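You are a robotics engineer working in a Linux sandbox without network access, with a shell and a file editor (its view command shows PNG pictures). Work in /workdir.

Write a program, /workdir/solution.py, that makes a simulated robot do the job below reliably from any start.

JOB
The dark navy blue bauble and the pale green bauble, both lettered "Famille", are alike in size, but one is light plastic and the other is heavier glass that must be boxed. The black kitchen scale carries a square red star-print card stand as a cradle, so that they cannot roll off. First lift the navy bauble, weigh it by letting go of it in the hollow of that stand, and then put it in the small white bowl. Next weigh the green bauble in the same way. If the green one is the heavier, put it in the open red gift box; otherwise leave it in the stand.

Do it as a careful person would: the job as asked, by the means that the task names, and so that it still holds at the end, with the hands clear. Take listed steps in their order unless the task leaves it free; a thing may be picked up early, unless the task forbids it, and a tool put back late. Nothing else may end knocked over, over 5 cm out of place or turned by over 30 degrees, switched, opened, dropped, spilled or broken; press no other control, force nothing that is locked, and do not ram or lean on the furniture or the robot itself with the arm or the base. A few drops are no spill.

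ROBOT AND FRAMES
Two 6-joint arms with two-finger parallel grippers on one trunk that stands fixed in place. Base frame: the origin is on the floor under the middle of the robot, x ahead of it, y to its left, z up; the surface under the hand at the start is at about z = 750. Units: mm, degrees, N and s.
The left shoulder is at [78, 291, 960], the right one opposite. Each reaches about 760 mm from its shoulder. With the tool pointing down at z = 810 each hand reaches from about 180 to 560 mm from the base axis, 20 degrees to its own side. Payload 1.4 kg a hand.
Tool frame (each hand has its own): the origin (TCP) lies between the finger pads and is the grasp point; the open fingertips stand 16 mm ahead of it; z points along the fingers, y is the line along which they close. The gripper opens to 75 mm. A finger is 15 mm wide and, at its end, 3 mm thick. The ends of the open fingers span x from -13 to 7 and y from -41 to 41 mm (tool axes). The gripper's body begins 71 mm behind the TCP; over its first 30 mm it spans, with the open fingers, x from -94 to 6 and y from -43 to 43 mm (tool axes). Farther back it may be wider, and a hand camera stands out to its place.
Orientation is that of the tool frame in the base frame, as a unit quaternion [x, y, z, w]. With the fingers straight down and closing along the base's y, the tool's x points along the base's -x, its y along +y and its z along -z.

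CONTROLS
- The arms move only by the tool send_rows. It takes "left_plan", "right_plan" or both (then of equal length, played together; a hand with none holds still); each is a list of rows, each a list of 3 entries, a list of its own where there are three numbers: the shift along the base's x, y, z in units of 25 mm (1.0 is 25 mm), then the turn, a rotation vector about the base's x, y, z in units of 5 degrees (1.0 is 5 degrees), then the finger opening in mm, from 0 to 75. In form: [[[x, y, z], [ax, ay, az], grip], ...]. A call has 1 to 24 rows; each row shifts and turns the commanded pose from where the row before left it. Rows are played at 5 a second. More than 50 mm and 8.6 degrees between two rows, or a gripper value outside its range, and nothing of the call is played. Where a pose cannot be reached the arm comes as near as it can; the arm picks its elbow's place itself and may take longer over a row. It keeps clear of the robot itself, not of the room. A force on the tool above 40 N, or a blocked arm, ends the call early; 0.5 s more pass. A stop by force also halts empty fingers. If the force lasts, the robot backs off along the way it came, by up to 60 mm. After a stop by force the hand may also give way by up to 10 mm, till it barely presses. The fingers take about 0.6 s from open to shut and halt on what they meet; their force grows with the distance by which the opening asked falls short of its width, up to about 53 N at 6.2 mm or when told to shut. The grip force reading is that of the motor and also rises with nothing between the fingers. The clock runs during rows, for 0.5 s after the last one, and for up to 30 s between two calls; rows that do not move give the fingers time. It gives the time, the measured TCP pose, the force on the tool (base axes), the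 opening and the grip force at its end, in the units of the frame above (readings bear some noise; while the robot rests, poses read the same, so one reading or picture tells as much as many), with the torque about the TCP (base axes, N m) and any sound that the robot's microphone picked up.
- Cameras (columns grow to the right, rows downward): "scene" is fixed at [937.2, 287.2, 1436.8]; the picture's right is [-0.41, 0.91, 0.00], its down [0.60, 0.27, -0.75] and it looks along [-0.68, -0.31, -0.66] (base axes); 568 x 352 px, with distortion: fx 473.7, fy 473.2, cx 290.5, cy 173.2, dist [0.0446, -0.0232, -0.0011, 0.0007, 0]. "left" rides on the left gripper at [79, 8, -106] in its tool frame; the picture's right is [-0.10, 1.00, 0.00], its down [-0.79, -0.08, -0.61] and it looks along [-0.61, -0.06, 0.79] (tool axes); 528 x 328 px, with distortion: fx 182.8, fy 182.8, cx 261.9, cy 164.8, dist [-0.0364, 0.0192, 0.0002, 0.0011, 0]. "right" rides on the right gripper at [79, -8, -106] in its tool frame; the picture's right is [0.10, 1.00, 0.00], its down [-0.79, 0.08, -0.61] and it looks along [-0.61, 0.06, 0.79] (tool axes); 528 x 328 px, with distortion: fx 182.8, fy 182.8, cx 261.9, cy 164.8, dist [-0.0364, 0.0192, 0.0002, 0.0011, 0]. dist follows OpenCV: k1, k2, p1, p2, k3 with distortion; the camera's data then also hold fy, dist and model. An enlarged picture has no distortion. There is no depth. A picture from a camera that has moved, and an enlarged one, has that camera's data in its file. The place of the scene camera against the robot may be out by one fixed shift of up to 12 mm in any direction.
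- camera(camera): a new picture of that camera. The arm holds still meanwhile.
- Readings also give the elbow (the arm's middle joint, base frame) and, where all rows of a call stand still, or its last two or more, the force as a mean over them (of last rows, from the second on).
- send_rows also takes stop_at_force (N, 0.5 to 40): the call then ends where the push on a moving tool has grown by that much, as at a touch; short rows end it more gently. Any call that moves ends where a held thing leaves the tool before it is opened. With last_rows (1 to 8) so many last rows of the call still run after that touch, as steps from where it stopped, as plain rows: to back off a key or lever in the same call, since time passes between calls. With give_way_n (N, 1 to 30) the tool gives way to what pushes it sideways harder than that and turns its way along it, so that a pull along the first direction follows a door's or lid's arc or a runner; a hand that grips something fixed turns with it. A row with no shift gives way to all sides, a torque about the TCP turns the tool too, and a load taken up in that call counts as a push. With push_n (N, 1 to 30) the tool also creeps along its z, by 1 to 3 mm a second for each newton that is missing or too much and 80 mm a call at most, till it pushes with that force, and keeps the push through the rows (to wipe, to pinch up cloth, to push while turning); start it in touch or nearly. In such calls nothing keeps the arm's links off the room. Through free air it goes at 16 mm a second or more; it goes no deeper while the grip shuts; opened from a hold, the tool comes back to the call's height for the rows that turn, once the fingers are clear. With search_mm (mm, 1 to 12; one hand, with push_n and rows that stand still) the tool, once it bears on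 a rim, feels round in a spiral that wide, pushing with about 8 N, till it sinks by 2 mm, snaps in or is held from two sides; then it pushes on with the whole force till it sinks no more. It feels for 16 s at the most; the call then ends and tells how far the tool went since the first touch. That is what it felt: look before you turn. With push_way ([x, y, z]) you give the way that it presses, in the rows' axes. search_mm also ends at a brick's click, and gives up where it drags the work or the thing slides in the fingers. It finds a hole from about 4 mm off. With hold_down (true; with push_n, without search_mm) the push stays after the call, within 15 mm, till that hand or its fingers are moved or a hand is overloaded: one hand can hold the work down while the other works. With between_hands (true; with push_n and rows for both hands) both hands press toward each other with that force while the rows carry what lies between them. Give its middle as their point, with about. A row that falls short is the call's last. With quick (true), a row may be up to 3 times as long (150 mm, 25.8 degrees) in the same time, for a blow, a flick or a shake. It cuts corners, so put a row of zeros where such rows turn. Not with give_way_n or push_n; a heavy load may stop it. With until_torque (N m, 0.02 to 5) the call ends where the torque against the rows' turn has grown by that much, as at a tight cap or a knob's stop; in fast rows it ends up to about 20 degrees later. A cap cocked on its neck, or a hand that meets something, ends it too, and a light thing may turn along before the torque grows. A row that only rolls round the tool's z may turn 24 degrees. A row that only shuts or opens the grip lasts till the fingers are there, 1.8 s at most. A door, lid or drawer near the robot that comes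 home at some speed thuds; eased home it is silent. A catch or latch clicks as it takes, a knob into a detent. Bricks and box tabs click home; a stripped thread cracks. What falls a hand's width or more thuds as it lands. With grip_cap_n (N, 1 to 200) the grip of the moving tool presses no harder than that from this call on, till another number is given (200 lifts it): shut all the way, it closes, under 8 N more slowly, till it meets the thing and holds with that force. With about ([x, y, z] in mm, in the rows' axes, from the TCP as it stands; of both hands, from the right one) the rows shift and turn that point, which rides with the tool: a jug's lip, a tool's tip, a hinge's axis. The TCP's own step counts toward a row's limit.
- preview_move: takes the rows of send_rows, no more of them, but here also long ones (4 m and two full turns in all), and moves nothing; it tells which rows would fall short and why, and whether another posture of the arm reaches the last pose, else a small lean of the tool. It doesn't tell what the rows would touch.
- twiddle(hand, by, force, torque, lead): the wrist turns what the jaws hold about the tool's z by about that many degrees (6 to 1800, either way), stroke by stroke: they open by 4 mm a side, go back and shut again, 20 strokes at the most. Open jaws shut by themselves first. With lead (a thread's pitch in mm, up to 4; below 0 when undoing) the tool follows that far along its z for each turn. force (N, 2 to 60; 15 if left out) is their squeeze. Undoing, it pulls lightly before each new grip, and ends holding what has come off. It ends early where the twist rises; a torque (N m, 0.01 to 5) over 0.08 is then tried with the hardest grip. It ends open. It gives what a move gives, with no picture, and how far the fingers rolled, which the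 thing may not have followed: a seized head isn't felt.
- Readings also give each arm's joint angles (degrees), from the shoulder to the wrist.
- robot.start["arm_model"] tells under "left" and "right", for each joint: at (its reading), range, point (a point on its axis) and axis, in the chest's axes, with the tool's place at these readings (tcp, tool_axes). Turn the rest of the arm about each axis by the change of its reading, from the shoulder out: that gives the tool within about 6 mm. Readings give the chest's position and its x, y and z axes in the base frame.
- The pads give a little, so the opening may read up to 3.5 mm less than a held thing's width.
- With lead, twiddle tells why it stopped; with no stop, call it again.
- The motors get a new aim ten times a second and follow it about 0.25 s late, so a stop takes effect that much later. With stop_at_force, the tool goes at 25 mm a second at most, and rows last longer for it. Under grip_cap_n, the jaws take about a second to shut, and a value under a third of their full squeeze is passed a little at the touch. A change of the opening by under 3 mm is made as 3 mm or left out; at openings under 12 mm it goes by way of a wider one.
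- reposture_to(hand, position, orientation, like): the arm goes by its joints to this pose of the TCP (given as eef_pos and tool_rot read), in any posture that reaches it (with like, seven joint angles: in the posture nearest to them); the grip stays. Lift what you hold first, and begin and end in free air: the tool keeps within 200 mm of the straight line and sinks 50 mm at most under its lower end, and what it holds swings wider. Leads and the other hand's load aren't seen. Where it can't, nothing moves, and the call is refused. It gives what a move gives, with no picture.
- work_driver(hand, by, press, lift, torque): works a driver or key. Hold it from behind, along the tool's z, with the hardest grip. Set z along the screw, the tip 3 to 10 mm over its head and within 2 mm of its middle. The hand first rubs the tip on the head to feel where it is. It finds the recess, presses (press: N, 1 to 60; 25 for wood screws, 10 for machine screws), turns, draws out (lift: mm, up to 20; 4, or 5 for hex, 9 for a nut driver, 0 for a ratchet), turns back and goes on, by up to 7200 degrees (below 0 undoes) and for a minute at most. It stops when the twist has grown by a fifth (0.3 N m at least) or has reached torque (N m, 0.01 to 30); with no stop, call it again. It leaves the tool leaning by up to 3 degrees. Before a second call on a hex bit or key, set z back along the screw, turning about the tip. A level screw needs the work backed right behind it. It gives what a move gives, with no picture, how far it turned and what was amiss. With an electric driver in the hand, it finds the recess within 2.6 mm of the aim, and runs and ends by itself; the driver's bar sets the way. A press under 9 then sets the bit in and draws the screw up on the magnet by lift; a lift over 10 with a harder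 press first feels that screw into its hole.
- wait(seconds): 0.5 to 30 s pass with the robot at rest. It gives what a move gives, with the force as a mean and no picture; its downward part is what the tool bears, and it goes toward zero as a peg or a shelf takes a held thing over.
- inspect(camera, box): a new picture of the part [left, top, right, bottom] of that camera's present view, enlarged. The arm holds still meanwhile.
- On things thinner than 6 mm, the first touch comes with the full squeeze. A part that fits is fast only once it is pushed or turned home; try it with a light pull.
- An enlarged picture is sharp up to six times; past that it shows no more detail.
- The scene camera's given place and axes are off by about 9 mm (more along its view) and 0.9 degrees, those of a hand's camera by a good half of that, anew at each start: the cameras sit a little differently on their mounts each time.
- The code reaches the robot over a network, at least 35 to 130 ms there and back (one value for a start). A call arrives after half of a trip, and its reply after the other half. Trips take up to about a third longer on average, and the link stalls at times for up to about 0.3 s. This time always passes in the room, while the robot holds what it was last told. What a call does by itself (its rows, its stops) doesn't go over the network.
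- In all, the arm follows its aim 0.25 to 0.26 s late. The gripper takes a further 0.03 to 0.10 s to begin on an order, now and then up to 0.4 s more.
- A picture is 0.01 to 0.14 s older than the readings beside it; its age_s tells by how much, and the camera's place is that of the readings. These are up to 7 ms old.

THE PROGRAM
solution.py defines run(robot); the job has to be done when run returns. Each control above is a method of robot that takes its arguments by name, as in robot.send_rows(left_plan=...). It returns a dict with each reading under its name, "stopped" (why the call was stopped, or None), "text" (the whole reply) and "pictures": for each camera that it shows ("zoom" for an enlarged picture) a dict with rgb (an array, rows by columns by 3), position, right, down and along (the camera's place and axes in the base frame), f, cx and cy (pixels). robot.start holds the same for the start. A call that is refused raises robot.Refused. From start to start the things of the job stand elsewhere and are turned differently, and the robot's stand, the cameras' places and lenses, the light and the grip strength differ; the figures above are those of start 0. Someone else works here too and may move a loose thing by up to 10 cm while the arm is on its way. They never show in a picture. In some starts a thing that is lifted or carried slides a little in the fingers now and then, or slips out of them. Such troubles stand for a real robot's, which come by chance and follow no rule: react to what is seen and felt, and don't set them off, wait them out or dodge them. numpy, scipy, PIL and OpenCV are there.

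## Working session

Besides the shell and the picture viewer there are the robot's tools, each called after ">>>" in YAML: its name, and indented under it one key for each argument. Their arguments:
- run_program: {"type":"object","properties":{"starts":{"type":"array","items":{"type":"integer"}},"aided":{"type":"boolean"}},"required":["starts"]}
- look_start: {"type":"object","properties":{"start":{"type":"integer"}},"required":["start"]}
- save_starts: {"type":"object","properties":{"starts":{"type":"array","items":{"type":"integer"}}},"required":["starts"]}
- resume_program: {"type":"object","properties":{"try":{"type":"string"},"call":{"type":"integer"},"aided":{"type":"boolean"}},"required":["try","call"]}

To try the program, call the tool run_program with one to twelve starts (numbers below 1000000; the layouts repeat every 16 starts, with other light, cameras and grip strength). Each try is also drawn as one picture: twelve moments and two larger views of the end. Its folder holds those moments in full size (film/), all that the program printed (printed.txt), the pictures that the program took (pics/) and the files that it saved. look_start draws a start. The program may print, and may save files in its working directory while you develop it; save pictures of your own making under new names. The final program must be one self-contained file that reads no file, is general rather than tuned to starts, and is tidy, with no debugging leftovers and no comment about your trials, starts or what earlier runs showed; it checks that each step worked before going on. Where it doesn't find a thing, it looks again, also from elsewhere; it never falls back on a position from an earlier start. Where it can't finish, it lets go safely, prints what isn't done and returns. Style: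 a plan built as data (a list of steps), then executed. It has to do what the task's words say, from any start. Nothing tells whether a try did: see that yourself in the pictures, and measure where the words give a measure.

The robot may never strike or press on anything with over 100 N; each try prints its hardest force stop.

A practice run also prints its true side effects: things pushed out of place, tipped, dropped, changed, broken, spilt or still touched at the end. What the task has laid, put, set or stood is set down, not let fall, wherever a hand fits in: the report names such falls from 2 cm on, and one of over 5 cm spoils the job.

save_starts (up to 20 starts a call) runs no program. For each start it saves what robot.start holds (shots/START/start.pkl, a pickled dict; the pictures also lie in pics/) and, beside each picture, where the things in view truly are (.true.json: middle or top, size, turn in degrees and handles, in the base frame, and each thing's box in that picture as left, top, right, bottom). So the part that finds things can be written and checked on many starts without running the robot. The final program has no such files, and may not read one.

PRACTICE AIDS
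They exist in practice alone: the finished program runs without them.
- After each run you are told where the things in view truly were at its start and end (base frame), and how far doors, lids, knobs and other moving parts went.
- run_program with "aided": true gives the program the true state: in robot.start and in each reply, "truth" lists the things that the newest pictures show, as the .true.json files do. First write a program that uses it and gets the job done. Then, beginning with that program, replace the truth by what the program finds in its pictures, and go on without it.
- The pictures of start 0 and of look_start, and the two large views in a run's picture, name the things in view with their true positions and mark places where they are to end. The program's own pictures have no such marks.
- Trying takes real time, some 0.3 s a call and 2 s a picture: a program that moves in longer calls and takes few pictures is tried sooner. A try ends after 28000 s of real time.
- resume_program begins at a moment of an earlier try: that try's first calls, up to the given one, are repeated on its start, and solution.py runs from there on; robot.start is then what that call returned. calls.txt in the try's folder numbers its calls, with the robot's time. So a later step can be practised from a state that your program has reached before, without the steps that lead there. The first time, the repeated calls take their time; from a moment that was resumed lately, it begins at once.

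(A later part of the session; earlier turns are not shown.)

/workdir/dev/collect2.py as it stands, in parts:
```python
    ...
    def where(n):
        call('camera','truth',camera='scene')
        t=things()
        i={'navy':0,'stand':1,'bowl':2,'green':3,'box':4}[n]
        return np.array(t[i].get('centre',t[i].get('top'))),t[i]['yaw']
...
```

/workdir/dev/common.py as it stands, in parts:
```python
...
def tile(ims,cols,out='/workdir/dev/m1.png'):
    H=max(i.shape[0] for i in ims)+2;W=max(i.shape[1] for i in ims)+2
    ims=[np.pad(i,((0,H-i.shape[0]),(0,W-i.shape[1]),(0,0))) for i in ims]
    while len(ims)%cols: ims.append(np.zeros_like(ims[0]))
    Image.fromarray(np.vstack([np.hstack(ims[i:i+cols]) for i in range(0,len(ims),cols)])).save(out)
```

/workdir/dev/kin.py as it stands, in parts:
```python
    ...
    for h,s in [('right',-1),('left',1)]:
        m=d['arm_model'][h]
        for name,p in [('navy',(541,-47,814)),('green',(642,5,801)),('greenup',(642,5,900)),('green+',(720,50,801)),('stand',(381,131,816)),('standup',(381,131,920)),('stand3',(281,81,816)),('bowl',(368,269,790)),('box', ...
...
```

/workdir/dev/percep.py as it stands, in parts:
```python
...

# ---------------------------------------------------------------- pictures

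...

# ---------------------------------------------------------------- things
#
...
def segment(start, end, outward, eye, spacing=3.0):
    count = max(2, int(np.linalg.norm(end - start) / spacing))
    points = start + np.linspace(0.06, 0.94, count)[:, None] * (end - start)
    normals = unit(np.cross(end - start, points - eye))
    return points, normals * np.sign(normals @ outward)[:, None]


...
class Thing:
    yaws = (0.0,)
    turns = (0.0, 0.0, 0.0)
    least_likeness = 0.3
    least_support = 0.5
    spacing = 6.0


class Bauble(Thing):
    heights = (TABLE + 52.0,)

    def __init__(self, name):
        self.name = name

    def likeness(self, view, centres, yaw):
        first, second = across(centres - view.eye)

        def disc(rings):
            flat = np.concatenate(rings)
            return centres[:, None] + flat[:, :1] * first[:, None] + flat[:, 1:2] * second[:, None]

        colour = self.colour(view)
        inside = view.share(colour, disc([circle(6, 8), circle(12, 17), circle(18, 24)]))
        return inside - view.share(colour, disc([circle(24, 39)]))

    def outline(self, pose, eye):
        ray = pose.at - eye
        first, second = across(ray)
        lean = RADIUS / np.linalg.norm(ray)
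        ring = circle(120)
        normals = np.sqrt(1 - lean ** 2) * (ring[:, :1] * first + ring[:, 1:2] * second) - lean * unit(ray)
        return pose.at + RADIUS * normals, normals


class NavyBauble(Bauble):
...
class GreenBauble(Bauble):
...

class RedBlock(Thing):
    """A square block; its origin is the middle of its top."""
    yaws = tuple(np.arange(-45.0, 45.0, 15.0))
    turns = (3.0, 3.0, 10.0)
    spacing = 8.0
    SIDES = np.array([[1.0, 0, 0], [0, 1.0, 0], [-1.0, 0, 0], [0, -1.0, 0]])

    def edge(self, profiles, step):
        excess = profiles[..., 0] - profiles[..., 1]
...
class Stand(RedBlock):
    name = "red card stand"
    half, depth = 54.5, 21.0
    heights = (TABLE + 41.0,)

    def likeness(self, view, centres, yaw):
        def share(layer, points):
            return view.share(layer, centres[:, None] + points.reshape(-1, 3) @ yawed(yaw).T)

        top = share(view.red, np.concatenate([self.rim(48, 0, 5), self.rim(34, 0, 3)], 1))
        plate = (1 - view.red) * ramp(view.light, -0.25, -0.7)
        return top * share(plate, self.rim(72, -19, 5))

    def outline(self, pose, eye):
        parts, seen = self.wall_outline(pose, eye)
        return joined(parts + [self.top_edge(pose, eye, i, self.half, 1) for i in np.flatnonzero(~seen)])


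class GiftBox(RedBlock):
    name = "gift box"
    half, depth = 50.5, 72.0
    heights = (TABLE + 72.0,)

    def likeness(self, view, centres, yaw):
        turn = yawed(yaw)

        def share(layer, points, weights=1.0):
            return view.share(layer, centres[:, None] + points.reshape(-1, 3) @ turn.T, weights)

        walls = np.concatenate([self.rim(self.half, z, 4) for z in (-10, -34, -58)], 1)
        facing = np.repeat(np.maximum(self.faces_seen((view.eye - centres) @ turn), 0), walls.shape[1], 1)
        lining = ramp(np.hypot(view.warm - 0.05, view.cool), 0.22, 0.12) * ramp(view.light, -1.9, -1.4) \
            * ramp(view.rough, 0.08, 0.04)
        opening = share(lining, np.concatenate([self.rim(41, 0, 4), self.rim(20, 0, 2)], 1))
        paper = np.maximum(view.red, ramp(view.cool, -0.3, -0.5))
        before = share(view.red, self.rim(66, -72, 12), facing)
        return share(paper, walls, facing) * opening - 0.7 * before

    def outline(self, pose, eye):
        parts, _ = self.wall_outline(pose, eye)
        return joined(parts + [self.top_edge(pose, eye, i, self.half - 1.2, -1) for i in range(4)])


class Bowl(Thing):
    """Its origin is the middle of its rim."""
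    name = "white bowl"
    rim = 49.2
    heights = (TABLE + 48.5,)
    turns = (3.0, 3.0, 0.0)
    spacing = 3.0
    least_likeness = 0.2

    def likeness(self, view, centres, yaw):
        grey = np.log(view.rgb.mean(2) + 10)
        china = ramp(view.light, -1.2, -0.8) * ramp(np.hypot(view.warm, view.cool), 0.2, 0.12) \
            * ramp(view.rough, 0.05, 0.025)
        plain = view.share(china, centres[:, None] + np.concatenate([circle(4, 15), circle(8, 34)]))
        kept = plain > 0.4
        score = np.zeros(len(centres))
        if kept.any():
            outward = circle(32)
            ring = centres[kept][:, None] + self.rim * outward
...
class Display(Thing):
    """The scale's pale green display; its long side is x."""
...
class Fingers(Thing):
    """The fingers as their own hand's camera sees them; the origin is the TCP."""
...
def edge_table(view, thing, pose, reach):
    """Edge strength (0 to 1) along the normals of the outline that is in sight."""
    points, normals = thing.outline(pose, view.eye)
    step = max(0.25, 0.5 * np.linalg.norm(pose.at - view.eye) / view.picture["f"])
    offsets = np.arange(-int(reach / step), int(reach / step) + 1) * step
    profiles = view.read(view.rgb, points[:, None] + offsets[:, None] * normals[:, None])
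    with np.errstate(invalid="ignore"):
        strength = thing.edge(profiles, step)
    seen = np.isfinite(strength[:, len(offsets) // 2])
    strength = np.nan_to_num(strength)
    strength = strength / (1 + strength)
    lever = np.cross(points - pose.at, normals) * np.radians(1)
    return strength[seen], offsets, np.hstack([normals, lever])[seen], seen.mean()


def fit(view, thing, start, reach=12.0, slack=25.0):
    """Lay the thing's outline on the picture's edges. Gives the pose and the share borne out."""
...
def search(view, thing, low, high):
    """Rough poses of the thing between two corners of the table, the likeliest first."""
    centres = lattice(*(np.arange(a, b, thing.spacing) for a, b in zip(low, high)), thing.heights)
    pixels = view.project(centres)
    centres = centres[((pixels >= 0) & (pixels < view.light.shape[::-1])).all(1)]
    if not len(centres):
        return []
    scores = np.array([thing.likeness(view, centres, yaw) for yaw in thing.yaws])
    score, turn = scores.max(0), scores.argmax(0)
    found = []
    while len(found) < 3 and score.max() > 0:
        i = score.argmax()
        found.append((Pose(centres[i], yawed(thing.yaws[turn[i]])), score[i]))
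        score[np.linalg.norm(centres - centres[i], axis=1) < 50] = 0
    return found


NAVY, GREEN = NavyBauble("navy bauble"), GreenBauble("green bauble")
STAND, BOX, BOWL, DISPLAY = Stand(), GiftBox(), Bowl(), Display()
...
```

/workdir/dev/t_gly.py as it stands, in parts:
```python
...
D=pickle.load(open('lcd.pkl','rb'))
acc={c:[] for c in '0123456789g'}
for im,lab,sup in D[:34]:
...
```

```bash
cd /workdir/dev; cat > sol.py <<'EOF'
"""Weigh the navy and the green bauble in the stand on the scale, and put each where it belongs.

The scene camera tells roughly where things are. The hand cameras then measure each thing against
the fingers, or against the bauble in them, because the arms' own readings are not exact enough.
Lengths are in mm and angles in degrees; places are in the base frame unless said otherwise.
"""
import re
from dataclasses import dataclass
from typing import Callable

import cv2
import numpy as np
from scipy.ndimage import gaussian_filter1d
from scipy.spatial.transform import Rotation

TABLE = 750.0
WORK_AREA = ((170.0, -340.0), (780.0, 440.0))
TRAVEL_HEIGHT = 905.0
RADIUS = 30.0
UP = np.array([0.0, 0.0, 1.0])


class Setback(Exception):
    """A step did not work out, and may be tried again."""


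# ---------------------------------------------------------------- geometry

def length(v):
    return float(np.linalg.norm(v))


def unit(v):
    return v / np.maximum(np.linalg.norm(v, axis=-1, keepdims=True), 1e-9)


def ramp(x, zero, one):
    """0 at `zero`, 1 at `one`, straight in between and flat beyond."""
    return np.clip((x - zero) / (one - zero), 0.0, 1.0)


def wrapped(degrees):
    return (degrees + 180.0) % 360.0 - 180.0


def bearing(v):
    return float(np.degrees(np.arctan2(v[1], v[0])))


def yawed(degrees):
    return Rotation.from_euler("z", degrees, degrees=True).as_matrix()


def circle(count, radius=1.0):
    a = np.arange(count) * 2 * np.pi / count
    return radius * np.column_stack([np.cos(a), np.sin(a), np.zeros(count)])


def lattice(xs, ys, zs):
    return np.stack(np.meshgrid(xs, ys, zs, indexing="ij"), -1).reshape(-1, 3).astype(float)


def across(rays):
    """Two unit vectors square to each ray and to each other."""
    first = unit(np.cross(rays, [0.31, 0.95, 0.05]))
    return first, np.cross(unit(rays), first)


@dataclass(frozen=True)
class Pose:
    at: np.ndarray
    axes: np.ndarray

    def to_base(self, points):
        return self.at + np.asarray(points) @ self.axes.T

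    def to_local(self, points):
        return (np.asarray(points) - self.at) @ self.axes

    def shifted(self, by):
        return Pose(self.at + by, self.axes)

    @property
    def yaw(self):
        return bearing(self.axes[:, 0])


# ---------------------------------------------------------------- pictures

def white_of(picture):
    """The colour that white has in this camera, green being 1."""
    rgb = picture["rgb"].reshape(-1, 3).astype(float)
    rgb = rgb[rgb.max(1) < 250]
    white = np.median(rgb[rgb.min(1) >= np.percentile(rgb.min(1), 85)], axis=0)
    return white / white[1]


class View:
    """A picture that is read at points of the base frame."""

    def __init__(self, picture, white, shift=0.0):
        self.picture = picture
        self.eye = np.asarray(picture["position"], float) + shift
        self.axes = np.array([picture["right"], picture["down"], picture["along"]], float)
        self.rgb = cv2.GaussianBlur((picture["rgb"] / white).astype(np.float32), (0, 0), 0.7)
        soft = np.log(cv2.GaussianBlur(self.rgb, (0, 0), 1.2) + 6)
        self.warm = soft[..., 0] - soft[..., 1]
        self.cool = soft[..., 2] - soft[..., 1]
        self.red = ramp(self.warm, 0.3, 0.55)
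        self.light = soft.mean(2) - np.percentile(soft.mean(2), 97)
        self.rough = cv2.blur(np.abs(cv2.Laplacian(soft.mean(2), cv2.CV_32F)), (3, 3))
        self.hidden = np.zeros(self.light.shape, np.uint8)
        self.size = np.array(self.light.shape[::-1])

    def project(self, points):
        local = ((points - self.eye) @ self.axes.T).astype(np.float32)
        depth = np.maximum(local[..., 2], 1.0)
        x, y = np.clip(local[..., 0] / depth, -3, 3), np.clip(local[..., 1] / depth, -3, 3)
        pic = self.picture
        if "dist" in pic:
            k1, k2, p1, p2 = (float(k) for k in pic["dist"][:4])
            r2 = np.minimum(x * x + y * y, 3.2)
            gain = 1 + r2 * (k1 + k2 * r2)
            x, y = (x * gain + 2 * p1 * x * y + p2 * (r2 + 2 * x * x),
                    y * gain + 2 * p2 * x * y + p1 * (r2 + 2 * y * y))
        return np.stack([pic["cx"] + pic["f"] * x, pic["cy"] + pic.get("fy", pic["f"]) * y], -1)

    def read(self, layer, points):
        """The layer's values at the points; NaN where they are out of sight."""
        layer = layer.astype(np.float32)
        layer[self.hidden > 0] = np.nan
        pixels = self.project(points).reshape(-1, 2).astype(np.float32)
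        count = len(pixels)
        pixels = np.pad(pixels, ((0, -count % 1024), (0, 0))).reshape(-1, 1024, 2)
        values = cv2.remap(layer, pixels, None, cv2.INTER_LINEAR, borderValue=(np.nan,) * 4)
        return values.reshape((-1,) + layer.shape[2:])[:count].reshape(points.shape[:-1] + layer.shape[2:])

    def share(self, layer, points, weights=1.0):
        """Mean of a layer over each row of points; what is out of sight counts half, as zero."""
        values = self.read(layer, points)
        weights = np.broadcast_to(weights, values.shape)
        total = (weights * np.where(np.isfinite(values), 1.0, 0.5)).sum(-1)
        return (weights * np.nan_to_num(values)).sum(-1) / np.maximum(total, 1e-6)

    def box_around(self, point, half):
        """The part of the picture within `half` mm of the point, as inspect takes it."""
        pixels = half * self.picture["f"] / length(point - self.eye) + 8
        middle = np.clip(self.project(point), pixels, self.size - pixels)
        return [int(edge) for edge in (*(middle - pixels), *(middle + pixels))]

    def hide(self, points):
        """Leave out the part of the picture that the points span."""
        cv2.fillConvexPoly(self.hidden, cv2.convexHull(np.round(self.project(points)).astype(np.int32)), 1)

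    def hide_bauble(self, centre):
        first, second = across(centre - self.eye)
        ring = circle(24, RADIUS + 3.5)
        self.hide(centre + ring[:, :1] * first + ring[:, 1:2] * second)

    def hide_hand(self, tool, gap):
        inner, outer = gap / 2 - 1.5, gap / 2 + 2
        finger = np.array([(9, inner, 18), (9, outer + 3, 18), (-9, inner, 18), (9, outer + 13, -20),
                           (9, outer + 30, -50), (-75, inner, -45), (9, inner, -60)])
        for part in (finger, finger * [1, -1, 1], lattice((-96, 9), (-75, 75), (-46, -100))):
            self.hide(tool.to_base(part))


EOF
python - <<'EOF'
s=open('/workdir/dev/percep.py').read()
a=s.index('# ---------------------------------------------------------------- things'); b=s.index('NAVY, GREEN = Navy')
open('/workdir/dev/sol.py','a').write(s[a:b])
EOF
cat >> sol.py <<'EOF'
def identify(view, thing, low, high):
    """The thing's pose if it shows between two corners of the table, else None."""
    for rough, likeness in search(view, thing, low, high):
        if likeness >= thing.least_likeness:
            pose, support = fit(view, thing, fit(view, thing, rough, 14.0)[0], 5.0)
            if support >= thing.least_support and length(pose.at - rough.at) < 60:
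                return pose
    return None


NAVY, GREEN = NavyBauble("navy bauble"), GreenBauble("green bauble")
STAND, BOX, BOWL, DISPLAY = Stand(), GiftBox(), Bowl(), Display()


# ---------------------------------------------------------------- reading the scale

CHARACTERS = "0123456789g"
FONT = """
..+###+.. ...###... ..+###+.. ..+###+.. ....+##+. .#######. ..+###+.. +#######+ ..+###+.. ..+###+.. ..###++#+
.+#####+. .+####... .+######. .+######. ....###+. .###++++. .+#####+. +#######+ .###+###. .######+. .###+###+
.##+.+##. .#++##... .##+..##+ .##...##. ...+###+. .##...... .##+..#+. ......##. .##...##. +##..+##. .##...##+
.##...##. ...+##... .++...##+ ......##. ..+#+##+. .##...... .##...... .....+#+. .##...##. +##...##. +##...##+
+##...##+ ...+##... .....+##. .....+##. ..##.##+. .######.. +##.+++.. ....+##.. .##+.+##. +##...##+ +##...##+
+##...##+ ...+##... ....+##+. ...+###.. .+#+.##+. .#######. +######+. ....##+.. ..#####.. +##+.+##+ +##...##+
+##...##+ ...+##... ...+##+.. ...+###+. +#+..##+. .++..+##+ +##+.+##. ...+##... .+##+##+. .#######+ .##+.+##+
+##...##+ ...+##... ..+##+... ......##+ ##+.+##+. ......##+ +##...##+ ...##+... +##...##+ ..+#++##+ .+######+
.##...##. ...+##... .+##+.... .++...##+ ######### ......##+ +##...##+ ...##.... +#+...##+ ......##. ..+++.##+
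.##+.+##. ...+##... .##+..... +##...##+ +++++##++ +##..+##+ .##+..##. ..+##.... +##...##+ .##..+##. .++...##.
.+#####+. .#######+ +#######+ .#######. .....##+. .######+. .+#####+. ..+#+.... .###+###. .######+. .###+###.
..+###+.. +#######+ +#######+ ..+###+.. .....+#+. ..+###+.. ..+###+.. ..+#+.... ..+###+.. ..+###+.. ..+###+..
"""
GLYPHS = [cv2.resize(np.float32([[".+#".index(dot) for dot in row] for row in glyph]), (27, 36))
          for glyph in zip(*(line.split() for line in FONT.strip().splitlines()))]


def read_word(ink, columns):
    """The characters in these columns of the ink picture, with ? for each doubtful one."""
    rows = np.flatnonzero((ink[:, columns] > 0.5).sum(1) >= 4)
    if len(rows) < 30:
        return "?"
    height = rows[-1] - rows[0] + 1
    width = columns[-1] - columns[0] + 1 + 0.11 * height
    count = max(1, round(width / (0.78 * height)))
    word = ""
    for i in range(count):
        middle = ((columns[0] + columns[-1] + width * ((2 * i + 1) / count - 1)) / 2, (rows[0] + rows[-1]) / 2)
        cell = cv2.getRectSubPix(ink, (round(height * 33 / 36), round(height * 40 / 36)), middle)
        cell = cv2.resize(cell, (33, 40), interpolation=cv2.INTER_AREA)
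        scores = np.array([cv2.matchTemplate(cell, glyph, cv2.TM_CCOEFF_NORMED).max() for glyph in GLYPHS])
        second, best = np.sort(scores)[-2:]
        word += CHARACTERS[scores.argmax()] if best > 0.78 and best - second > 0.03 else "?"
    return word


def read_grams(view, display):
    """The grams that the display shows, or None where they cannot be made out."""
    xs, ys = np.arange(-28.5, 28.6, 0.25), np.arange(11.25, -11.3, -0.25)
    grey = view.read(view.rgb[..., 1], display.to_base(lattice(xs, ys, [0]))).reshape(len(xs), -1).T
    if not np.isfinite(grey).all():
        return None
    grey = cv2.GaussianBlur(np.pad(grey, 25, "edge"), (0, 0), 0.8)
    dark = cv2.morphologyEx(grey, cv2.MORPH_BLACKHAT, np.ones((25, 25), np.uint8))[25:-25, 25:-25]
    nearby = cv2.blur(cv2.dilate(dark, np.ones((15, 15), np.uint8)), (7, 7))
    for turns in (0, 2):
        ink = np.rot90(dark / np.maximum(nearby, 0.45 * dark.max() + 1), turns).astype(np.float32, order="C")
        columns = np.flatnonzero((ink > 0.5).sum(0) >= 4)
        if len(columns) > 1:
            number, unit_sign = (read_word(ink, word) for word in np.split(columns, [np.diff(columns).argmax() + 1]))
            if re.fullmatch(r"\d+", number) and unit_sign == "g":
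                return int(number)
    return None


# ---------------------------------------------------------------- the hands

OPEN, SHUT = 75.0, 0.0
GRIP_FORCE = 7.0
HELD_GAP = (55.0, 62.5)
HOLD = np.array([-2.0, 0.0, 5.0])               # the middle of a held bauble, in the tool frame
CAMERA = np.array([79.0, 0.0, -106.0])          # in the tool frame, as is the wrist
WRIST = np.array([-44.0, 0.0, -166.0])
WRIST_REACH = 605.0
MOUNT_CLEARANCE = 195.0                         # the least x at which a hand camera clears the robot's mount
LEAD = ([-10, -10, -12], [10, 10, 16])          # how far the command may lie off the tool
TILTS = range(14, 55, 4)
TURNS = (0, 15, -15, 30, -30, 45, -45, 60, -60, 90, -90, 120, -120, 150, -150)
WORK_BOX, FINGER_BOX = [88, 8, 440, 226], [160, 90, 368, 220]


def leaning(heading, tilt):
    """Tool axes: the fingers point down and `tilt` toward `heading`, and close along a level line."""
    return Rotation.from_euler("ZY", [heading, -tilt], degrees=True).as_matrix() @ np.diag([-1.0, 1.0, -1.0])


def over(point, axes):
    """The tool's pose at travelling height from which its camera sees the point past the fingers."""
    ahead = point - 25 * axes[:, 0]
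    return Pose(ahead + axes[:, 2] * min((TRAVEL_HEIGHT - ahead[2]) / axes[2, 2], -100.0), axes)


class Hand:
    def __init__(self, robot, side):
        self.robot, self.side = robot, side
        self.note(robot.start)
        pivot = robot.start["arm_model"][side]["point"][0]
        self.shoulder = np.add(robot.start["chest position"], [pivot[0], pivot[1], 0.0])
        self.home = Pose(self.shoulder * [1.0, 1.1, 1.0] + [220.0, 0.0, 20.0], leaning(0, 0))
        self.aim, self.opening = self.tool, OPEN
        self.white, self.eye_shift = white_of(robot.start["pictures"][side]), np.zeros(3)
        self.bauble, self.grasp, self.taken_at = None, HOLD, None

    def note(self, reply):
        axes = Rotation.from_quat(reply[f"{self.side}_tool_rot"]).as_matrix()
        self.tool = Pose(np.array(reply[f"{self.side}_eef_pos"], float), axes)
        self.gap = reply[f"{self.side}_finger_gap"]

    @property
    def heading(self):
        return wrapped(bearing(self.aim.axes[:, 1]) - 90)

    @property
    def load(self):
        """The middle of the bauble in the fingers."""
        return self.tool.to_base(self.grasp)

    def stretch(self, point):
        return length((point - self.shoulder)[:2])

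    # moving

    def row(self, start, goal, part=1.0):
        turn = Rotation.from_matrix(goal.axes @ start.axes.T).as_rotvec(degrees=True)
        return [((goal.at - start.at) * part / 25).tolist(), (turn * part / 5).tolist(), self.opening]

    def send(self, rows, **options):
        for first in range(0, len(rows), 24):
            reply = self.robot.send_rows(**{f"{self.side}_plan": rows[first:first + 24]}, **options)
            self.note(reply)
            trouble = reply["stopped"]
            if self.bauble and self.gap < HELD_GAP[0] - 5:
                trouble, self.bauble = f"the {self.bauble.name} has left the fingers", None
            if trouble:
                if reply["stopped"] or first + 24 < len(rows):
                    self.aim = self.tool
                raise Setback(trouble)

    def move(self, goal, pace=25.0):
        """Command a straight way to the pose, at most `pace` mm a row."""
        start, self.aim = self.aim, goal
        shift, turn, _ = self.row(start, goal)
        count = int(np.ceil(max(length(shift) * 25 / pace, length(turn), 1)))
        self.send([self.row(start, goal, 1 / count)] * count)

    def glide(self, shift):
        """Shift the tool a short way, making up for the joints' friction as the readings show it."""
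        start = self.tool.at
        legs = int(length(shift) / 16) + 1
        for leg in range(1, legs + 5):
            point = start + shift * min(leg / legs, 1)
            if leg > legs and length(point - self.tool.at) < 1.3:
                break
            self.move(Pose(point + np.clip(self.aim.at - self.tool.at, *LEAD), self.aim.axes), pace=8.0)

    def fingers(self, opening):
        self.opening = opening
        self.send([self.row(self.aim, self.aim)] * (6 if opening == SHUT else 3), grip_cap_n=GRIP_FORCE)

    def rise(self):
        """Come straight up out of the work and back to travelling height."""
        if self.bauble is None and self.opening == SHUT:
            self.fingers(HELD_GAP[1] + 2)
        if self.tool.at[2] < TRAVEL_HEIGHT - 65:
            self.glide(48 * UP)
        if self.bauble is None:
            self.opening = OPEN
        missing = TRAVEL_HEIGHT - self.aim.at[2]
        if missing > 1:
            self.move(self.aim.shifted(self.aim.axes[:, 2] * missing / self.aim.axes[2, 2]), pace=15.0)

    def travel(self, goal):
        self.rise()
        if length(goal.at - self.aim.at) > 1 or length(goal.axes - self.aim.axes) > 0.01:
            self.move(goal)

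    def reaches(self, *poses):
        rows = [self.row(start, goal) for start, goal in zip((self.aim,) + poses, poses)]
        return "fall short" not in self.robot.preview_move(**{f"{self.side}_plan": rows})["text"]

    def posture(self, point, wanted, headings=None):
        """Tool axes for holding a bauble at the point: little tilt, near the wanted heading. Or None."""
        outward = unit((point - self.shoulder) * [1, 1, 0])
        options = [(tilt + 0.4 * abs(wrapped(heading - wanted)), heading, tilt)
                   for heading in headings or [wanted + turn for turn in TURNS] for tilt in TILTS
                   if abs(wrapped(heading - bearing(outward))) < 110]
        for _, heading, tilt in sorted(options):
            axes = leaning(heading, tilt)
            tool = Pose(point - axes @ HOLD, axes)
            way = over(point, axes), tool.shifted(15 * outward + 10 * UP)
            if tool.to_base(CAMERA)[0] > MOUNT_CLEARANCE \
                    and all(length(pose.to_base(WRIST) - self.shoulder) < WRIST_REACH for pose in way) \
                    and self.reaches(*way):
                return axes
        return None

    def look_over(self, place):
        """Bring the camera over the place, or as near to it as is easy."""
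        reach = (place - self.shoulder) * [1, 1, 0]
        point = place - unit(reach) * max(0.0, length(reach) - 570)
        point[0] = max(point[0], MOUNT_CLEARANCE + 15)
        axes = self.posture(point, self.heading if self.bauble else bearing(reach))
        if axes is not None:
            self.travel(over(point, axes))
        return axes is not None

    # seeing

    def picture(self, box=None):
        if box is None:
            return self.robot.camera(camera=self.side)["pictures"][self.side]
        return self.robot.inspect(camera=self.side, box=box)["pictures"]["zoom"]

    def look(self, box=None, past_load=True):
        view = View(self.picture(box), self.white, self.tool.axes @ self.eye_shift)
        view.hide_hand(self.tool, self.gap)
        if self.bauble and past_load:
            view.hide_bauble(self.load)
        return view

    def calibrate(self):
        """Find how the camera sits on its mount from where it sees the fingers."""
        best = 0.6
        for heading in (0, 25, -25):
            self.travel(Pose(self.home.at, leaning(heading, 0)))
            if heading == 0:
                self.white = white_of(self.picture())
            fingers, support = fit(View(self.picture(FINGER_BOX), self.white), Fingers(self.gap), self.tool, 14.0, 10.0)
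            if support > best:
                best, self.eye_shift = support, -self.tool.to_local(fingers.at)
            if support > 0.85:
                break

    def check_grasp(self):
        """Measure where the bauble sits in the fingers now, if it shows well enough."""
        view = self.look(FINGER_BOX, past_load=False)
        pose, support = fit(view, self.bauble, Pose(self.load, np.eye(3)), 9.0, 10.0)
        grasp = self.tool.to_local(pose.at)
        if support > 0.88 and abs(grasp[1]) < 3.5 and length(grasp - HOLD) < 20:
            self.grasp = grasp


# ---------------------------------------------------------------- the job

PICK_STAGES = (55.0, 22.0, 0.0)
SWEEP = lattice((300, 450, 590), (-220, -60, 100, 280), [TABLE + 45])
READING_SPOTS = lattice((-40, -80, 0), (0, -50, 50), [0])
ATTEMPTS = 6


class Job:
    def __init__(self, robot):
        self.robot = robot
        self.hands = [Hand(robot, "right"), Hand(robot, "left")]
        self.white = white_of(robot.start["pictures"]["scene"])
        self.seen = {}          # where each thing was last seen
        self.headings = {}      # the heading at which the fingers should clear each bauble's cap
        self.lying_in = {}      # the holder that each bauble was last seen in
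        self.grams = {}

    # finding

    def use(self, hand):
        """Get the other hand out of this one's way."""
        for other in self.hands:
            if other is not hand:
                other.travel(other.home)
        return hand

    def hand_for(self, *points):
        """The hand that holds a bauble, else the right one unless the left is much nearer."""
        right, left = self.hands
        for hand in self.hands:
            if hand.bauble:
                return hand
        right_stretch, left_stretch = (max(hand.stretch(point) for point in points) for hand in self.hands)
        return self.use(left if left_stretch < right_stretch - 100 else right)

    def survey(self, thing):
        """Rough places of the thing as the scene camera sees it, the likeliest first."""
        self.use(next((hand for hand in self.hands if hand.bauble), None))
        view = View(self.robot.camera(camera="scene")["pictures"]["scene"], self.white)
        ranked = [(likeness * (0.2 + fit(view, thing, pose, slack=10.0)[1]), pose.at)
                  for pose, likeness in search(view, thing, *WORK_AREA) if likeness > thing.least_likeness / 2]
        return [place for _, place in sorted(ranked, key=lambda entry: -entry[0])]

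    def places(self, thing):
        """Places to look for the thing at: where it was, where the scene camera sees it, everywhere."""
        if thing in self.seen:
            yield self.seen[thing].at
        yield from self.survey(thing)
        yield from SWEEP

    def spot(self, hand, thing, place):
        """Look for the thing around a place with the hand's camera."""
        low, high = np.clip([place[:2] - 150, place[:2] + 150], *WORK_AREA)
        pose = identify(hand.look(), thing, low, high)
        if pose:
            self.seen[thing] = pose
        return pose

    def find(self, thing, *also_reach):
        for place in self.places(thing):
            hand = self.hand_for(place, *also_reach)
            if hand.look_over(place) and self.spot(hand, thing, place):
                return self.seen[thing]
        raise Setback(f"the {thing.name} is nowhere to be seen")

    def track(self, hand, thing):
        """Measure the thing afresh from close by."""
        view, last = hand.look(WORK_BOX), self.seen[thing]
        pose, support = fit(view, thing, last, 9.0)
        if support < thing.least_support or length(pose.at - last.at) > 25 or not thing.shows(view, pose):
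            raise Setback(f"the {thing.name} is not where it was")
        self.seen[thing] = pose
        return pose

    def line_up(self, hand, thing, posture):
        """Hover over the thing in the posture for working at it, following it if it has been moved."""
        for _ in range(4):
            pose = self.seen[thing]
            axes = posture(pose)
            if axes is None:
                return False
            hand.travel(over(pose.at, axes))
            if not self.spot(hand, thing, pose.at):
                break
            if length(self.seen[thing].at - pose.at) < 18:
                return True
        raise Setback(f"the {thing.name} is not where it was")

    def close_in(self, hand, thing, stages, way):
        """Go through the stages, looking after each move; way(pose, stage) is the shift still to make."""
        for stage in stages:
            for _ in range(4):
                hand.glide(way(self.seen[thing], stage))
                if hand.bauble and stage >= thing.clear_view:
                    hand.check_grasp()
                miss = length(way(self.track(hand, thing), stage))
                if miss < (2.5 if stage == stages[-1] else 4.0):
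                    break
            if miss > 6:
                raise Setback(f"the hand cannot be lined up with the {thing.name}")

    # handling

    def take(self, hand, bauble):
        wanted = self.headings.get(bauble, bearing(self.seen[bauble].at - hand.shoulder))
        if not self.line_up(hand, bauble, lambda pose: hand.posture(pose.at, wanted)):
            raise Setback(f"the {bauble.name} is out of reach")
        self.close_in(hand, bauble, PICK_STAGES,
                      lambda pose, stage: pose.at - hand.tool.to_base(HOLD + stage * UP))
        self.lying_in.pop(bauble, None)
        hand.fingers(SHUT)
        if HELD_GAP[0] < hand.gap < HELD_GAP[1]:
            hand.bauble, hand.grasp, hand.taken_at = bauble, HOLD, hand.tool
            hand.check_grasp()
        if hand.bauble is None or (np.abs(hand.grasp - HOLD) > [6, 4, 7]).any():
            hand.bauble = None
            hand.fingers(OPEN)
            self.headings[bauble] = hand.heading + (45 if hand.heading < wanted + 20 else -90)
            raise Setback(f"the fingers did not close well on the {bauble.name}")
        del self.seen[bauble]
        hand.rise()
        hand.check_grasp()

    def lay(self, hand, holder):
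        """Lay the held bauble in the holder; False if that is out of this hand's reach."""
        def posture(pose):
            return hand.posture(pose.to_base(holder.stages[-1] * UP), hand.heading, holder.headings(pose))

        def way(pose, stage):
            return yawed(pose.yaw) @ (stage * UP - pose.to_local(hand.load))

        self.find(holder)
        if not self.line_up(hand, holder, posture):
            return False
        self.close_in(hand, holder, holder.stages, way)
        bauble, hand.bauble = hand.bauble, None
        self.seen[bauble], self.headings[bauble] = Pose(hand.load, np.eye(3)), hand.heading
        hand.fingers(holder.opening)
        hand.travel(over(self.seen[holder].at, hand.aim.axes))
        if not self.sees_in(hand, bauble, holder):
            raise Setback(f"the {bauble.name} does not lie in the {holder.name}")
        return True

    def sees_in(self, hand, bauble, holder):
        """Whether the hand's camera shows the bauble lying in the holder."""
        self.lying_in.pop(bauble, None)
        view, pose = hand.look(), self.seen[holder]
        span = np.arange(-36, 37, 4)
        centres = pose.to_base(lattice(span, span, [holder.rest]))
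        likeness = bauble.likeness(view, centres, 0.0)
        if likeness.max() < bauble.least_likeness:
            return False
        rough = Pose(centres[likeness.argmax()], np.eye(3))
        exact, support = fit(view, bauble, rough, 8.0, 10.0)
        self.seen[bauble] = exact if support > 0.8 else rough
        view.hide_bauble(self.seen[bauble].at)
        exact, support = fit(view, holder, pose, 10.0, 10.0)
        if support > holder.least_support and length(exact.at - pose.at) < 25:
            self.seen[holder] = exact
        if holder.contains(self.seen[holder], self.seen[bauble].at):
            self.lying_in[bauble] = holder
        return bauble in self.lying_in

    # the steps of the plan

    def prepare(self):
        for hand in self.hands:
            hand.calibrate()

    def put(self, bauble, holder):
        """Bring the bauble from wherever it is into the holder."""
        if not any(hand.bauble for hand in self.hands):
            goal = next(self.places(holder))
            place = self.find(bauble, goal).at
            if holder in self.seen and holder.contains(self.seen[holder], place):
                self.lying_in[bauble] = holder
                return
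            self.take(self.hand_for(place, goal), bauble)
        hand = self.hand_for()
        if not self.lay(hand, holder):
            if holder is not STAND and STAND not in self.lying_in.values():
                self.lay(hand, STAND)
            raise Setback(f"the {holder.name} is out of the {hand.side} hand's reach")

    def confirm(self, bauble, holder):
        """Make sure that the bauble lies in the holder, and put it there again if it does not."""
        place = self.seen[holder].at
        hand = self.hand_for(place)
        if hand.bauble or not (hand.look_over(place) and self.sees_in(hand, bauble, holder)):
            self.put(bauble, holder)

    def weigh(self, bauble):
        """Read the scale with the bauble alone on it, until two readings in a row agree."""
        if self.lying_in.get(bauble) is not STAND:
            self.put(bauble, STAND)
        stand = self.seen[STAND].at
        hand = min(self.hands, key=lambda each: length(each.tool.at - stand))
        last = None
        for offset in READING_SPOTS:
            if not hand.look_over(stand + offset + 30 * UP):
                continue
            view = hand.look()
            display = identify(view, DISPLAY, stand[:2] - 160, stand[:2] + 160)
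            for _ in range(3 if display else 0):
                hand.note(self.robot.wait(seconds=0.8))
                close = hand.look(view.box_around(display.at, 45))
                grams = read_grams(close, fit(close, DISPLAY, display, 5.0, 10.0)[0])
                if grams and grams == last:
                    self.grams[bauble] = grams
                    print(f"With the {bauble.name} the scale shows {grams} g.")
                    return
                last = grams
        self.lying_in.pop(bauble)
        raise Setback("the scale's display cannot be read")

    def clear_hands(self):
        """Put back whatever is still held, and take both hands home."""
        for hand in self.hands:
            if hand.bauble:
                hand.travel(over(hand.taken_at.at, hand.taken_at.axes))
                hand.glide(hand.taken_at.at + 4 * UP - hand.tool.at)
                hand.bauble = None
                hand.fingers(OPEN)
        self.use(None)

    def green_is_heavier(self):
        return self.grams[GREEN] > self.grams[NAVY]

    def green_is_not_heavier(self):
        return not self.green_is_heavier()


@dataclass(frozen=True)
class Step:
    words: str
    action: Callable
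    things: tuple = ()
    only_if: Callable = None


CLEAR_HANDS = Step("take the hands clear", Job.clear_hands)
PLAN = [
    Step("get the hands and their cameras ready", Job.prepare),
    Step("lay the navy bauble in the stand", Job.put, (NAVY, STAND)),
    Step("weigh the navy bauble", Job.weigh, (NAVY,)),
    Step("put the navy bauble in the bowl", Job.put, (NAVY, BOWL)),
    Step("lay the green bauble in the stand", Job.put, (GREEN, STAND)),
    Step("weigh the green bauble", Job.weigh, (GREEN,)),
    Step("put the green bauble in the box", Job.put, (GREEN, BOX), Job.green_is_heavier),
    Step("see that the green bauble is in the stand", Job.confirm, (GREEN, STAND), Job.green_is_not_heavier),
    Step("see that the navy bauble is in the bowl", Job.confirm, (NAVY, BOWL)),
    CLEAR_HANDS,
]


def perform(job, step):
    """Carry out one step, trying again after a setback. Tells whether it was done."""
    for _ in range(ATTEMPTS):
        try:
            step.action(job, *step.things)
            return True
        except (Setback, job.robot.Refused) as setback:
            print(f"Setback while trying to {step.words}: {setback}.")
    return False


def run(robot):
    job = Job(robot)
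    for number, step in enumerate(PLAN):
        if step.only_if and not step.only_if(job):
            continue
        if not perform(job, step):
            perform(job, CLEAR_HANDS)
            print("Not done: " + "; ".join(later.words for later in PLAN[number:-1] or [step]) + ".")
            return
        print(f"Done: {step.words}.")
EOF
python - <<'EOF'
s=open('/workdir/dev/sol.py').read()
s=s.replace('''    least_support = 0.5
    spacing = 6.0

''','''    least_support = 0.5
    spacing = 6.0

    def shows(self, view, pose):
        """Whether more than the outline speaks for the thing being there."""
        return True


class Holder(Thing):
    """Takes a bauble. The heights are those of the bauble's middle over the holder's origin."""
    stages = ()         # heights at which the hand is lined up on the way in; it lets go at the last
    clear_view = 0.0    # from this height up, the holder hides nothing of the held bauble
    rest = 0.0          # the height at which the bauble lies
    room = (0.0, 0.0)   # how far from there, sideways and up, it still counts as inside
    opening = 75.0      # how far the fingers may open inside

    def headings(self, pose):
        """The headings with which the fingers fit in; None for any."""
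        return None

    def contains(self, pose, centre):
        offset = pose.to_local(centre) - self.rest * UP
        return length(offset[:2]) < self.room[0] and abs(offset[2]) < self.room[1]

''')
s=s.replace('''    def outline(self, pose, eye):
        ray = pose.at - eye
''','''    def shows(self, view, pose):
        return self.likeness(view, pose.at[None], 0.0)[0] >= self.least_likeness

    def outline(self, pose, eye):
        ray = pose.at - eye
''')
s=s.replace("class RedBlock(Thing):","class RedBlock(Holder):").replace("class Bowl(Thing):","class Bowl(Holder):")
s=s.replace('''    heights = (TABLE + 41.0,)
''','''    heights = (TABLE + 41.0,)
    stages, clear_view, rest, room = (56.0, 41.0, 29.0), 40.0, 24.0, (10.0, 14.0)
''')
s=s.replace('''    heights = (TABLE + 72.0,)
''','''    heights = (TABLE + 72.0,)
    stages, clear_view, rest, room, opening = (44.0, 6.0, -28.0), 40.0, -40.0, (45.0, 30.0), 65.0

    def headings(self, pose):
        return [pose.yaw + turn for turn in (0, 90, 180, 270)]
''')
s=s.replace('''    least_likeness = 0.2

''','''    least_likeness = 0.2
    stages, clear_view, rest, room, opening = (44.0, 14.0, -8.0), 10.0, -14.5, (32.0, 20.0), 67.0

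''')
s=s.replace("(pixels < view.light.shape[::-1])","(pixels < view.size)").replace("np.linalg.norm(pose.at - view.eye)","length(pose.at - view.eye)").replace("np.linalg.norm(end - start)","length(end - start)").replace("np.linalg.norm(ray)","length(ray)")
open('/workdir/dev/sol.py','w').write(s)
EOF
cat > t_ocr.py <<'EOF'
from common import *
from sol import *
import sol
D=pickle.load(open('lcd.pkl','rb'))
class V:
    def __init__(s,im): s.rgb=np.repeat(im[...,None],3,2)
    def read(s,layer,P): 
        from scipy.ndimage import map_coordinates as m
        return m(layer,[(12.5-P[:,1])*4-.5,(P[:,0]+30)*4-.5],order=1,mode='nearest').astype(np.float32)
rng=np.random.default_rng(0)
for blur,noise,sh,flip in((0.1,0,0,0),(0.1,0,0,180),(2,4,.5,0),(3,6,.7,180),(4,8,1,0)):
    res=[]
    for im,lab,sup in D:
        if not np.isfinite(im).all(): continue
        g=cv2.GaussianBlur(im,(0,0),blur)+cv2.GaussianBlur(rng.normal(0,noise*3,im.shape),(0,0),1)
        r=read_grams(V(g.astype(np.float32)),Pose(np.r_[rng.normal(0,sh/2+1e-9,2),0],yawed(flip+rng.normal(0,sh+1e-9))))
        res.append((lab,r))
    print(blur,len(res),'none',[l for l,r in res if r is None],'wrong',[(l,r) for l,r in res if r not in(None,l)])
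EOF
python t_ocr.py
```

```text
0.1 40 none [24] wrong []
0.1 40 none [24] wrong []
2 40 none [24] wrong []
3 40 none [24] wrong []
4 40 none [327, 325, 24, 28] wrong []
```

```bash
cd /workdir/dev; cat > debug.py <<'EOF'


# ======== DEV ONLY ========
import pickle as _pk, traceback as _tb
np.set_printoptions(precision=1, suppress=True, linewidth=200)
_S = dict(n=0, truth=None, t=0, log=[], calls=0, maxf=0)
class _Robot:
    def __init__(s, r): s._r = r; s.start = r.start; s.Refused = r.Refused
    def __getattr__(s, name):
        def f(**k):
            r = getattr(s._r, name)(**k); _S['calls'] += 1
            if r.get('truth') is not None and r.get('pictures'):
                t = r['truth']; _S['truth'] = t['things'] if isinstance(t, dict) else t
            if 'time_s' in r: _S['t'] = r['time_s']
            h = [l for l in r['text'].split('\n') if 'heard' in l]
            if r['stopped'] or h: print('   !!', _S['calls'], _S['t'], r['stopped'], h)
            return r
        return f
def _true(thing, near):
    if not _S['truth']: return None
    nm = {STAND: 'star-print card stand', BOX: 'gift box', BOWL: 'weighing bowl'}.get(thing, 'bauble')
    c = [np.array(t['centre']) + (0 if nm == 'bauble' else t['size'][2] / 2 * UP) for t in _S['truth'] if t['name'] == nm and 'centre' in t]
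    return min(c, key=lambda p: length(p - near)) if c else None
_fit = fit
def fit(view, thing, start, reach=12.0, slack=25.0):
    pose, sup = _fit(view, thing, start, reach, slack)
    _S['last'] = (view, thing, start, pose, sup)
    _S['log'].append(dict(call=_S['calls'], pic=view.picture, eye=view.eye, hidden=np.packbits(view.hidden), thing=getattr(thing, 'name', 'fingers'),
                          start=(start.at, start.axes), pose=(pose.at, pose.axes), sup=sup, reach=reach, slack=slack, pts=view.project(thing.outline(pose, view.eye)[0]), white=view.picture['rgb'].reshape(-1,3).mean(0)/view.rgb.reshape(-1,3).mean(0)))
    return pose, sup
def _wrap(cls, name, show):
    old = getattr(cls, name)
    def f(self, *a, **k):
        try: r = old(self, *a, **k)
        except Setback:
            if name == 'track': print('     track failed', _S['calls'], _S['last'][3].at, _S['last'][4])
            raise
        show(self, r, *a); return r
    setattr(cls, name, f)
def _seen(word):
    def show(job, pose, hand, thing, *a):
        if pose is None: print(f'   [{_S["calls"]}] {word} {thing.name}: none near', a); return
        s = f'   [{_S["calls"]} {_S["t"]}] {word} {hand.side[0]} {thing.name[:9]} {pose.at} sup {_S["last"][4]:.2f}'
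        t = _true(thing, pose.at)
        if isinstance(thing, Bauble): s += f' tool {hand.tool.to_local(pose.at)} true {t}'
        elif hand.bauble:
            s += f' off {yawed(pose.yaw) @ pose.to_local(hand.load)}'
            if t is not None: s += f' true {_true(hand.bauble, hand.load) - t} at {t}'
        print(s)
    return show
_wrap(Job, 'spot', _seen('spot')); _wrap(Job, 'track', _seen('track'))
_wrap(Job, 'survey', lambda j, r, t: print('   survey', t.name, *r))
_wrap(Job, 'sees_in', lambda j, r, h, b, o: print('   sees_in', r, j.seen[o].to_local(j.seen[b].at) if b in j.seen else None))
_wrap(Hand, 'check_grasp', lambda h, r: print(f'     grasp {h.grasp} fit {h.tool.to_local(_S["last"][3].at)} sup {_S["last"][4]:.2f} gap {h.gap}'))
_wrap(Hand, 'calibrate', lambda h, r: print('   calib', h.side, h.eye_shift, round(_S['last'][4], 2), h.white.round(2).tolist()))
_wrap(Hand, 'posture', lambda h, r, p, *a: print('   posture', h.side, p, None if r is None else (round(wrapped(bearing(r[:, 1]) - 90)), round(np.degrees(np.arccos(-r[2, 2]))))))
_run = run
def run(robot):
    try: _run(_Robot(robot))
    except Exception: print(_tb.format_exc())
    finally:
        for e in _S['log']:
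            if isinstance(e['pic']['rgb'], np.ndarray): e['pic']['rgb'] = cv2.imencode('.png', e['pic']['rgb'])[1].tobytes()
        _pk.dump(_S['log'], open('fits.pkl', 'wb'))
EOF
cat > mk.sh <<'EOF'
#!/bin/sh
# mk.sh dev|final
cd /workdir
if [ "$1" = dev ]; then cat dev/sol.py dev/debug.py > solution.py; else cp dev/sol.py solution.py; fi
python -c "import ast;ast.parse(open('solution.py').read())"
EOF
chmod +x mk.sh; ./mk.sh dev
cat > fits.py <<'EOF'
import sys,pickle,re,numpy as np,cv2
from common import tile
L=pickle.load(open(sys.argv[1]+'/fits.pkl','rb'));pat=sys.argv[2];cols=int(sys.argv[3]);sc=float(sys.argv[4])
a,b=(int(sys.argv[5]),int(sys.argv[6])) if len(sys.argv)>5 else (0,10**9)
ims={}
for e in L:
    if not re.search(pat,e['thing']) or not a<=e['call']<=b: continue
    im=cv2.imdecode(np.frombuffer(e['pic']['rgb'],np.uint8),1)
    for u in e['pts'][::2]: cv2.circle(im,tuple(int(round(x)) for x in u),1,(0,255,255),-1)
    im=cv2.resize(im,None,fx=sc,fy=sc,interpolation=cv2.INTER_AREA)
    cv2.putText(im,f"{e['call']} {e['thing'][:8]} {e['sup']:.2f}",(3,13),0,0.45,(255,255,0),1);ims[e['call'],e['thing']]=im
tile(list(ims.values())[:30],cols)
EOF
```

```text
(no output)
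```

>>> run_program:
  starts: [0]
  aided: true

```text
start 0: the program ran to its end; ended at 290 s after 378 calls; force stops 0; side effects: none; picture: runs/007_start0/film.png
truly, at the start (base frame, mm): bauble middle [541.0, -47.0, 814.0], turned -27.0 degrees; red star-print card stand top [381.0, 81.0, 785.0], turned -93.0 degrees; bead bowl top [368.0, 269.0, 754.0], turned 99.0 degrees; bauble middle [642.0, -45.0, 801.0], turned -32.0 degrees; gift box top [373.0, -99.0, 754.0], turned -7.0 degrees; gift box middle [373.0, -99.0, 786.0], turned -7.0 degrees; christmas disc price card middle [377.0, -234.0, 787.0], turned -72.0 degrees; kitchen scale tare button middle [277.0, 26.0, 774.0], slid to -0.0 (shut 0.0, open 2.0); star-print card stand middle [381.0, 81.0, 781.0], turned -90.0 degrees; kitchen scale middle [363.0, 80.0, 761.0], turned -90.0 degrees; weighing bowl middle [368.0, 269.0, 774.0], turned 99.0 degrees; acrylic disc middle [444.0, -287.0, 751.0], turned -52.0 degrees; bauble cap middle [557.0, -15.0, 823.0], turned -27.0 degrees; bauble middle [570.0, -153.0, 787.0], turned -32.0 degrees; bauble middle [553.0, -223.0, 790.0], turned -33.0 degrees; acrylic disc middle [367.0, -353.0, 751.0], turned -60.0 degrees
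truly, at the end (base frame, mm): bauble middle [381.0, 90.0, 813.0], turned -30.0 degrees; red star-print card stand top [379.0, 87.0, 784.0], turned -93.0 degrees; bead bowl top [374.0, 273.0, 754.0], turned 107.0 degrees; bauble middle [642.0, -45.0, 801.0], turned -32.0 degrees; christmas disc price card middle [377.0, -234.0, 787.0], turned -72.0 degrees; weighing bowl middle [374.0, 273.0, 774.0], turned 107.0 degrees; acrylic disc middle [367.0, -353.0, 751.0], turned -60.0 degrees; wooden peg middle [263.0, -413.0, 746.0], turned -90.0 degrees; acrylic disc middle [444.0, -287.0, 751.0], turned -52.0 degrees; acrylic disc middle [400.0, -456.0, 751.0], turned -70.0 degrees; acrylic disc middle [469.0, -391.0, 751.0], turned -62.0 degrees; bauble cap middle [396.0, 118.0, 795.0], turned -30.0 degrees; eighteen euro price card middle [335.0, -548.0, 753.0], turned -86.0 degrees; gift box middle [373.0, -99.0, 786.0], turned -7.0 degrees; star-print card stand middle [379.0, 87.0, 781.0], turned -90.0 degrees; bauble cap middle [443.0, -579.0, 830.0], turned -56.0 degrees
truly, parts that move: kitchen scale tare button slides from 0 (shut) to 2 (open) mm: -0 at the start, -0 to -0 on the way, -0 at the end
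288 [372.6 272.3 793.5] 0.0
Setback while trying to put the navy bauble in the bowl: the white bowl is not where it was.
   posture left [372.6 272.3 793.5] (28, 14)
   [296 220.6] spot l white bow [372.1 274.6 787.5] sup 1.00 off [ -2.1  -3.9 119.2] true [ -4.   -2.  113.5] at [373.  273.  798.5]
   posture left [372.1 274.6 779.5] (28, 14)
   [299 221.7] spot l white bow [372.2 274.7 786.9] sup 1.00 off [ -2.1  -3.4 119.8] true [ -4.    0.  113.5] at [373.  273.  798.5]
     grasp [-2.2 -0.4 -2. ] fit [-2.2 -0.4 -2. ] sup 1.00 gap 58.5
   [306 227.4] track l white bow [373.2 273.5 793.5] sup 1.00 off [-1.8  2.5 37.5] true [-1.   4.  38.5] at [373.  273.  798.5]
     grasp [-1.9 -0.1 -2.1] fit [-1.9 -0.1 -2.1] sup 1.00 gap 58.5
   [313 231.9] track l white bow [372.6 272.1 793.5] sup 1.00 off [-0.9  0.5 43.5] true [ 0.   2.  44.5] at [373.  273.  798.5]
     grasp [-2.5 -0.5 -2. ] fit [-2.5 -0.5 -2. ] sup 1.00 gap 58.5
   [321 237.7] track l white bow [374.2 273.8 793.5] sup 1.00 off [-0.1 -1.4 14.5] true [ 1.   0.  15.5] at [373.  273.  798.5]
     track failed 324 [374.2 273.8 793.5] 0.0
Setback while trying to put the navy bauble in the bowl: the white bowl is not where it was.
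   posture left [374.2 273.8 793.5] (28, 14)
   [333 247.9] spot l white bow [372.6 275.1 787.3] sup 1.00 off [ -0.3  -2.9 118.8] true [ -4.    1.  112.5] at [374.  273.  798.5]
   posture left [372.6 275.  779.3] (28, 14)
   [336 249.0] spot l white bow [372.6 274.9 787. ] sup 1.00 off [  0.2  -1.3 118.6] true [ -4.    1.  112.5] at [374.  273.  798.5]
     grasp [-2.  -0.5 -2.1] fit [-2.  -0.5 -2.1] sup 1.00 gap 58.5
   [344 255.3] track l white bow [373.8 273.2 793.2] sup 1.00 off [-4.9  1.5 37.3] true [-5.   3.  37.5] at [374.  273.  798.5]
     grasp [-1.7 -0.7 -2.4] fit [-1.7 -0.7 -2.4] sup 1.00 gap 58.5
   [350 259.0] track l white bow [373.  272.2 793.6] sup 1.00 off [ 1.   0.7 44.7] true [ 1.   3.  45.5] at [374.  273.  798.5]
     grasp [-1.9 -0.4 -2.3] fit [-1.9 -0.4 -2.3] sup 1.00 gap 58.5
   [355 262.1] track l white bow [374.7 273.8 793.5] sup 1.00 off [-0.3 -0.9 12.9] true [ 0.   1.  13.5] at [374.  273.  798.5]
     track failed 358 [374.7 273.8 793.5] 0.0
Setback while trying to put the navy bauble in the bowl: the white bowl is not where it was.
Not done: put the navy bauble in the bowl; lay the green bauble in the stand; weigh the green bauble; put the green bauble in the box; see that the green bauble is in the stand; see that the navy bauble is in the bowl.
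```

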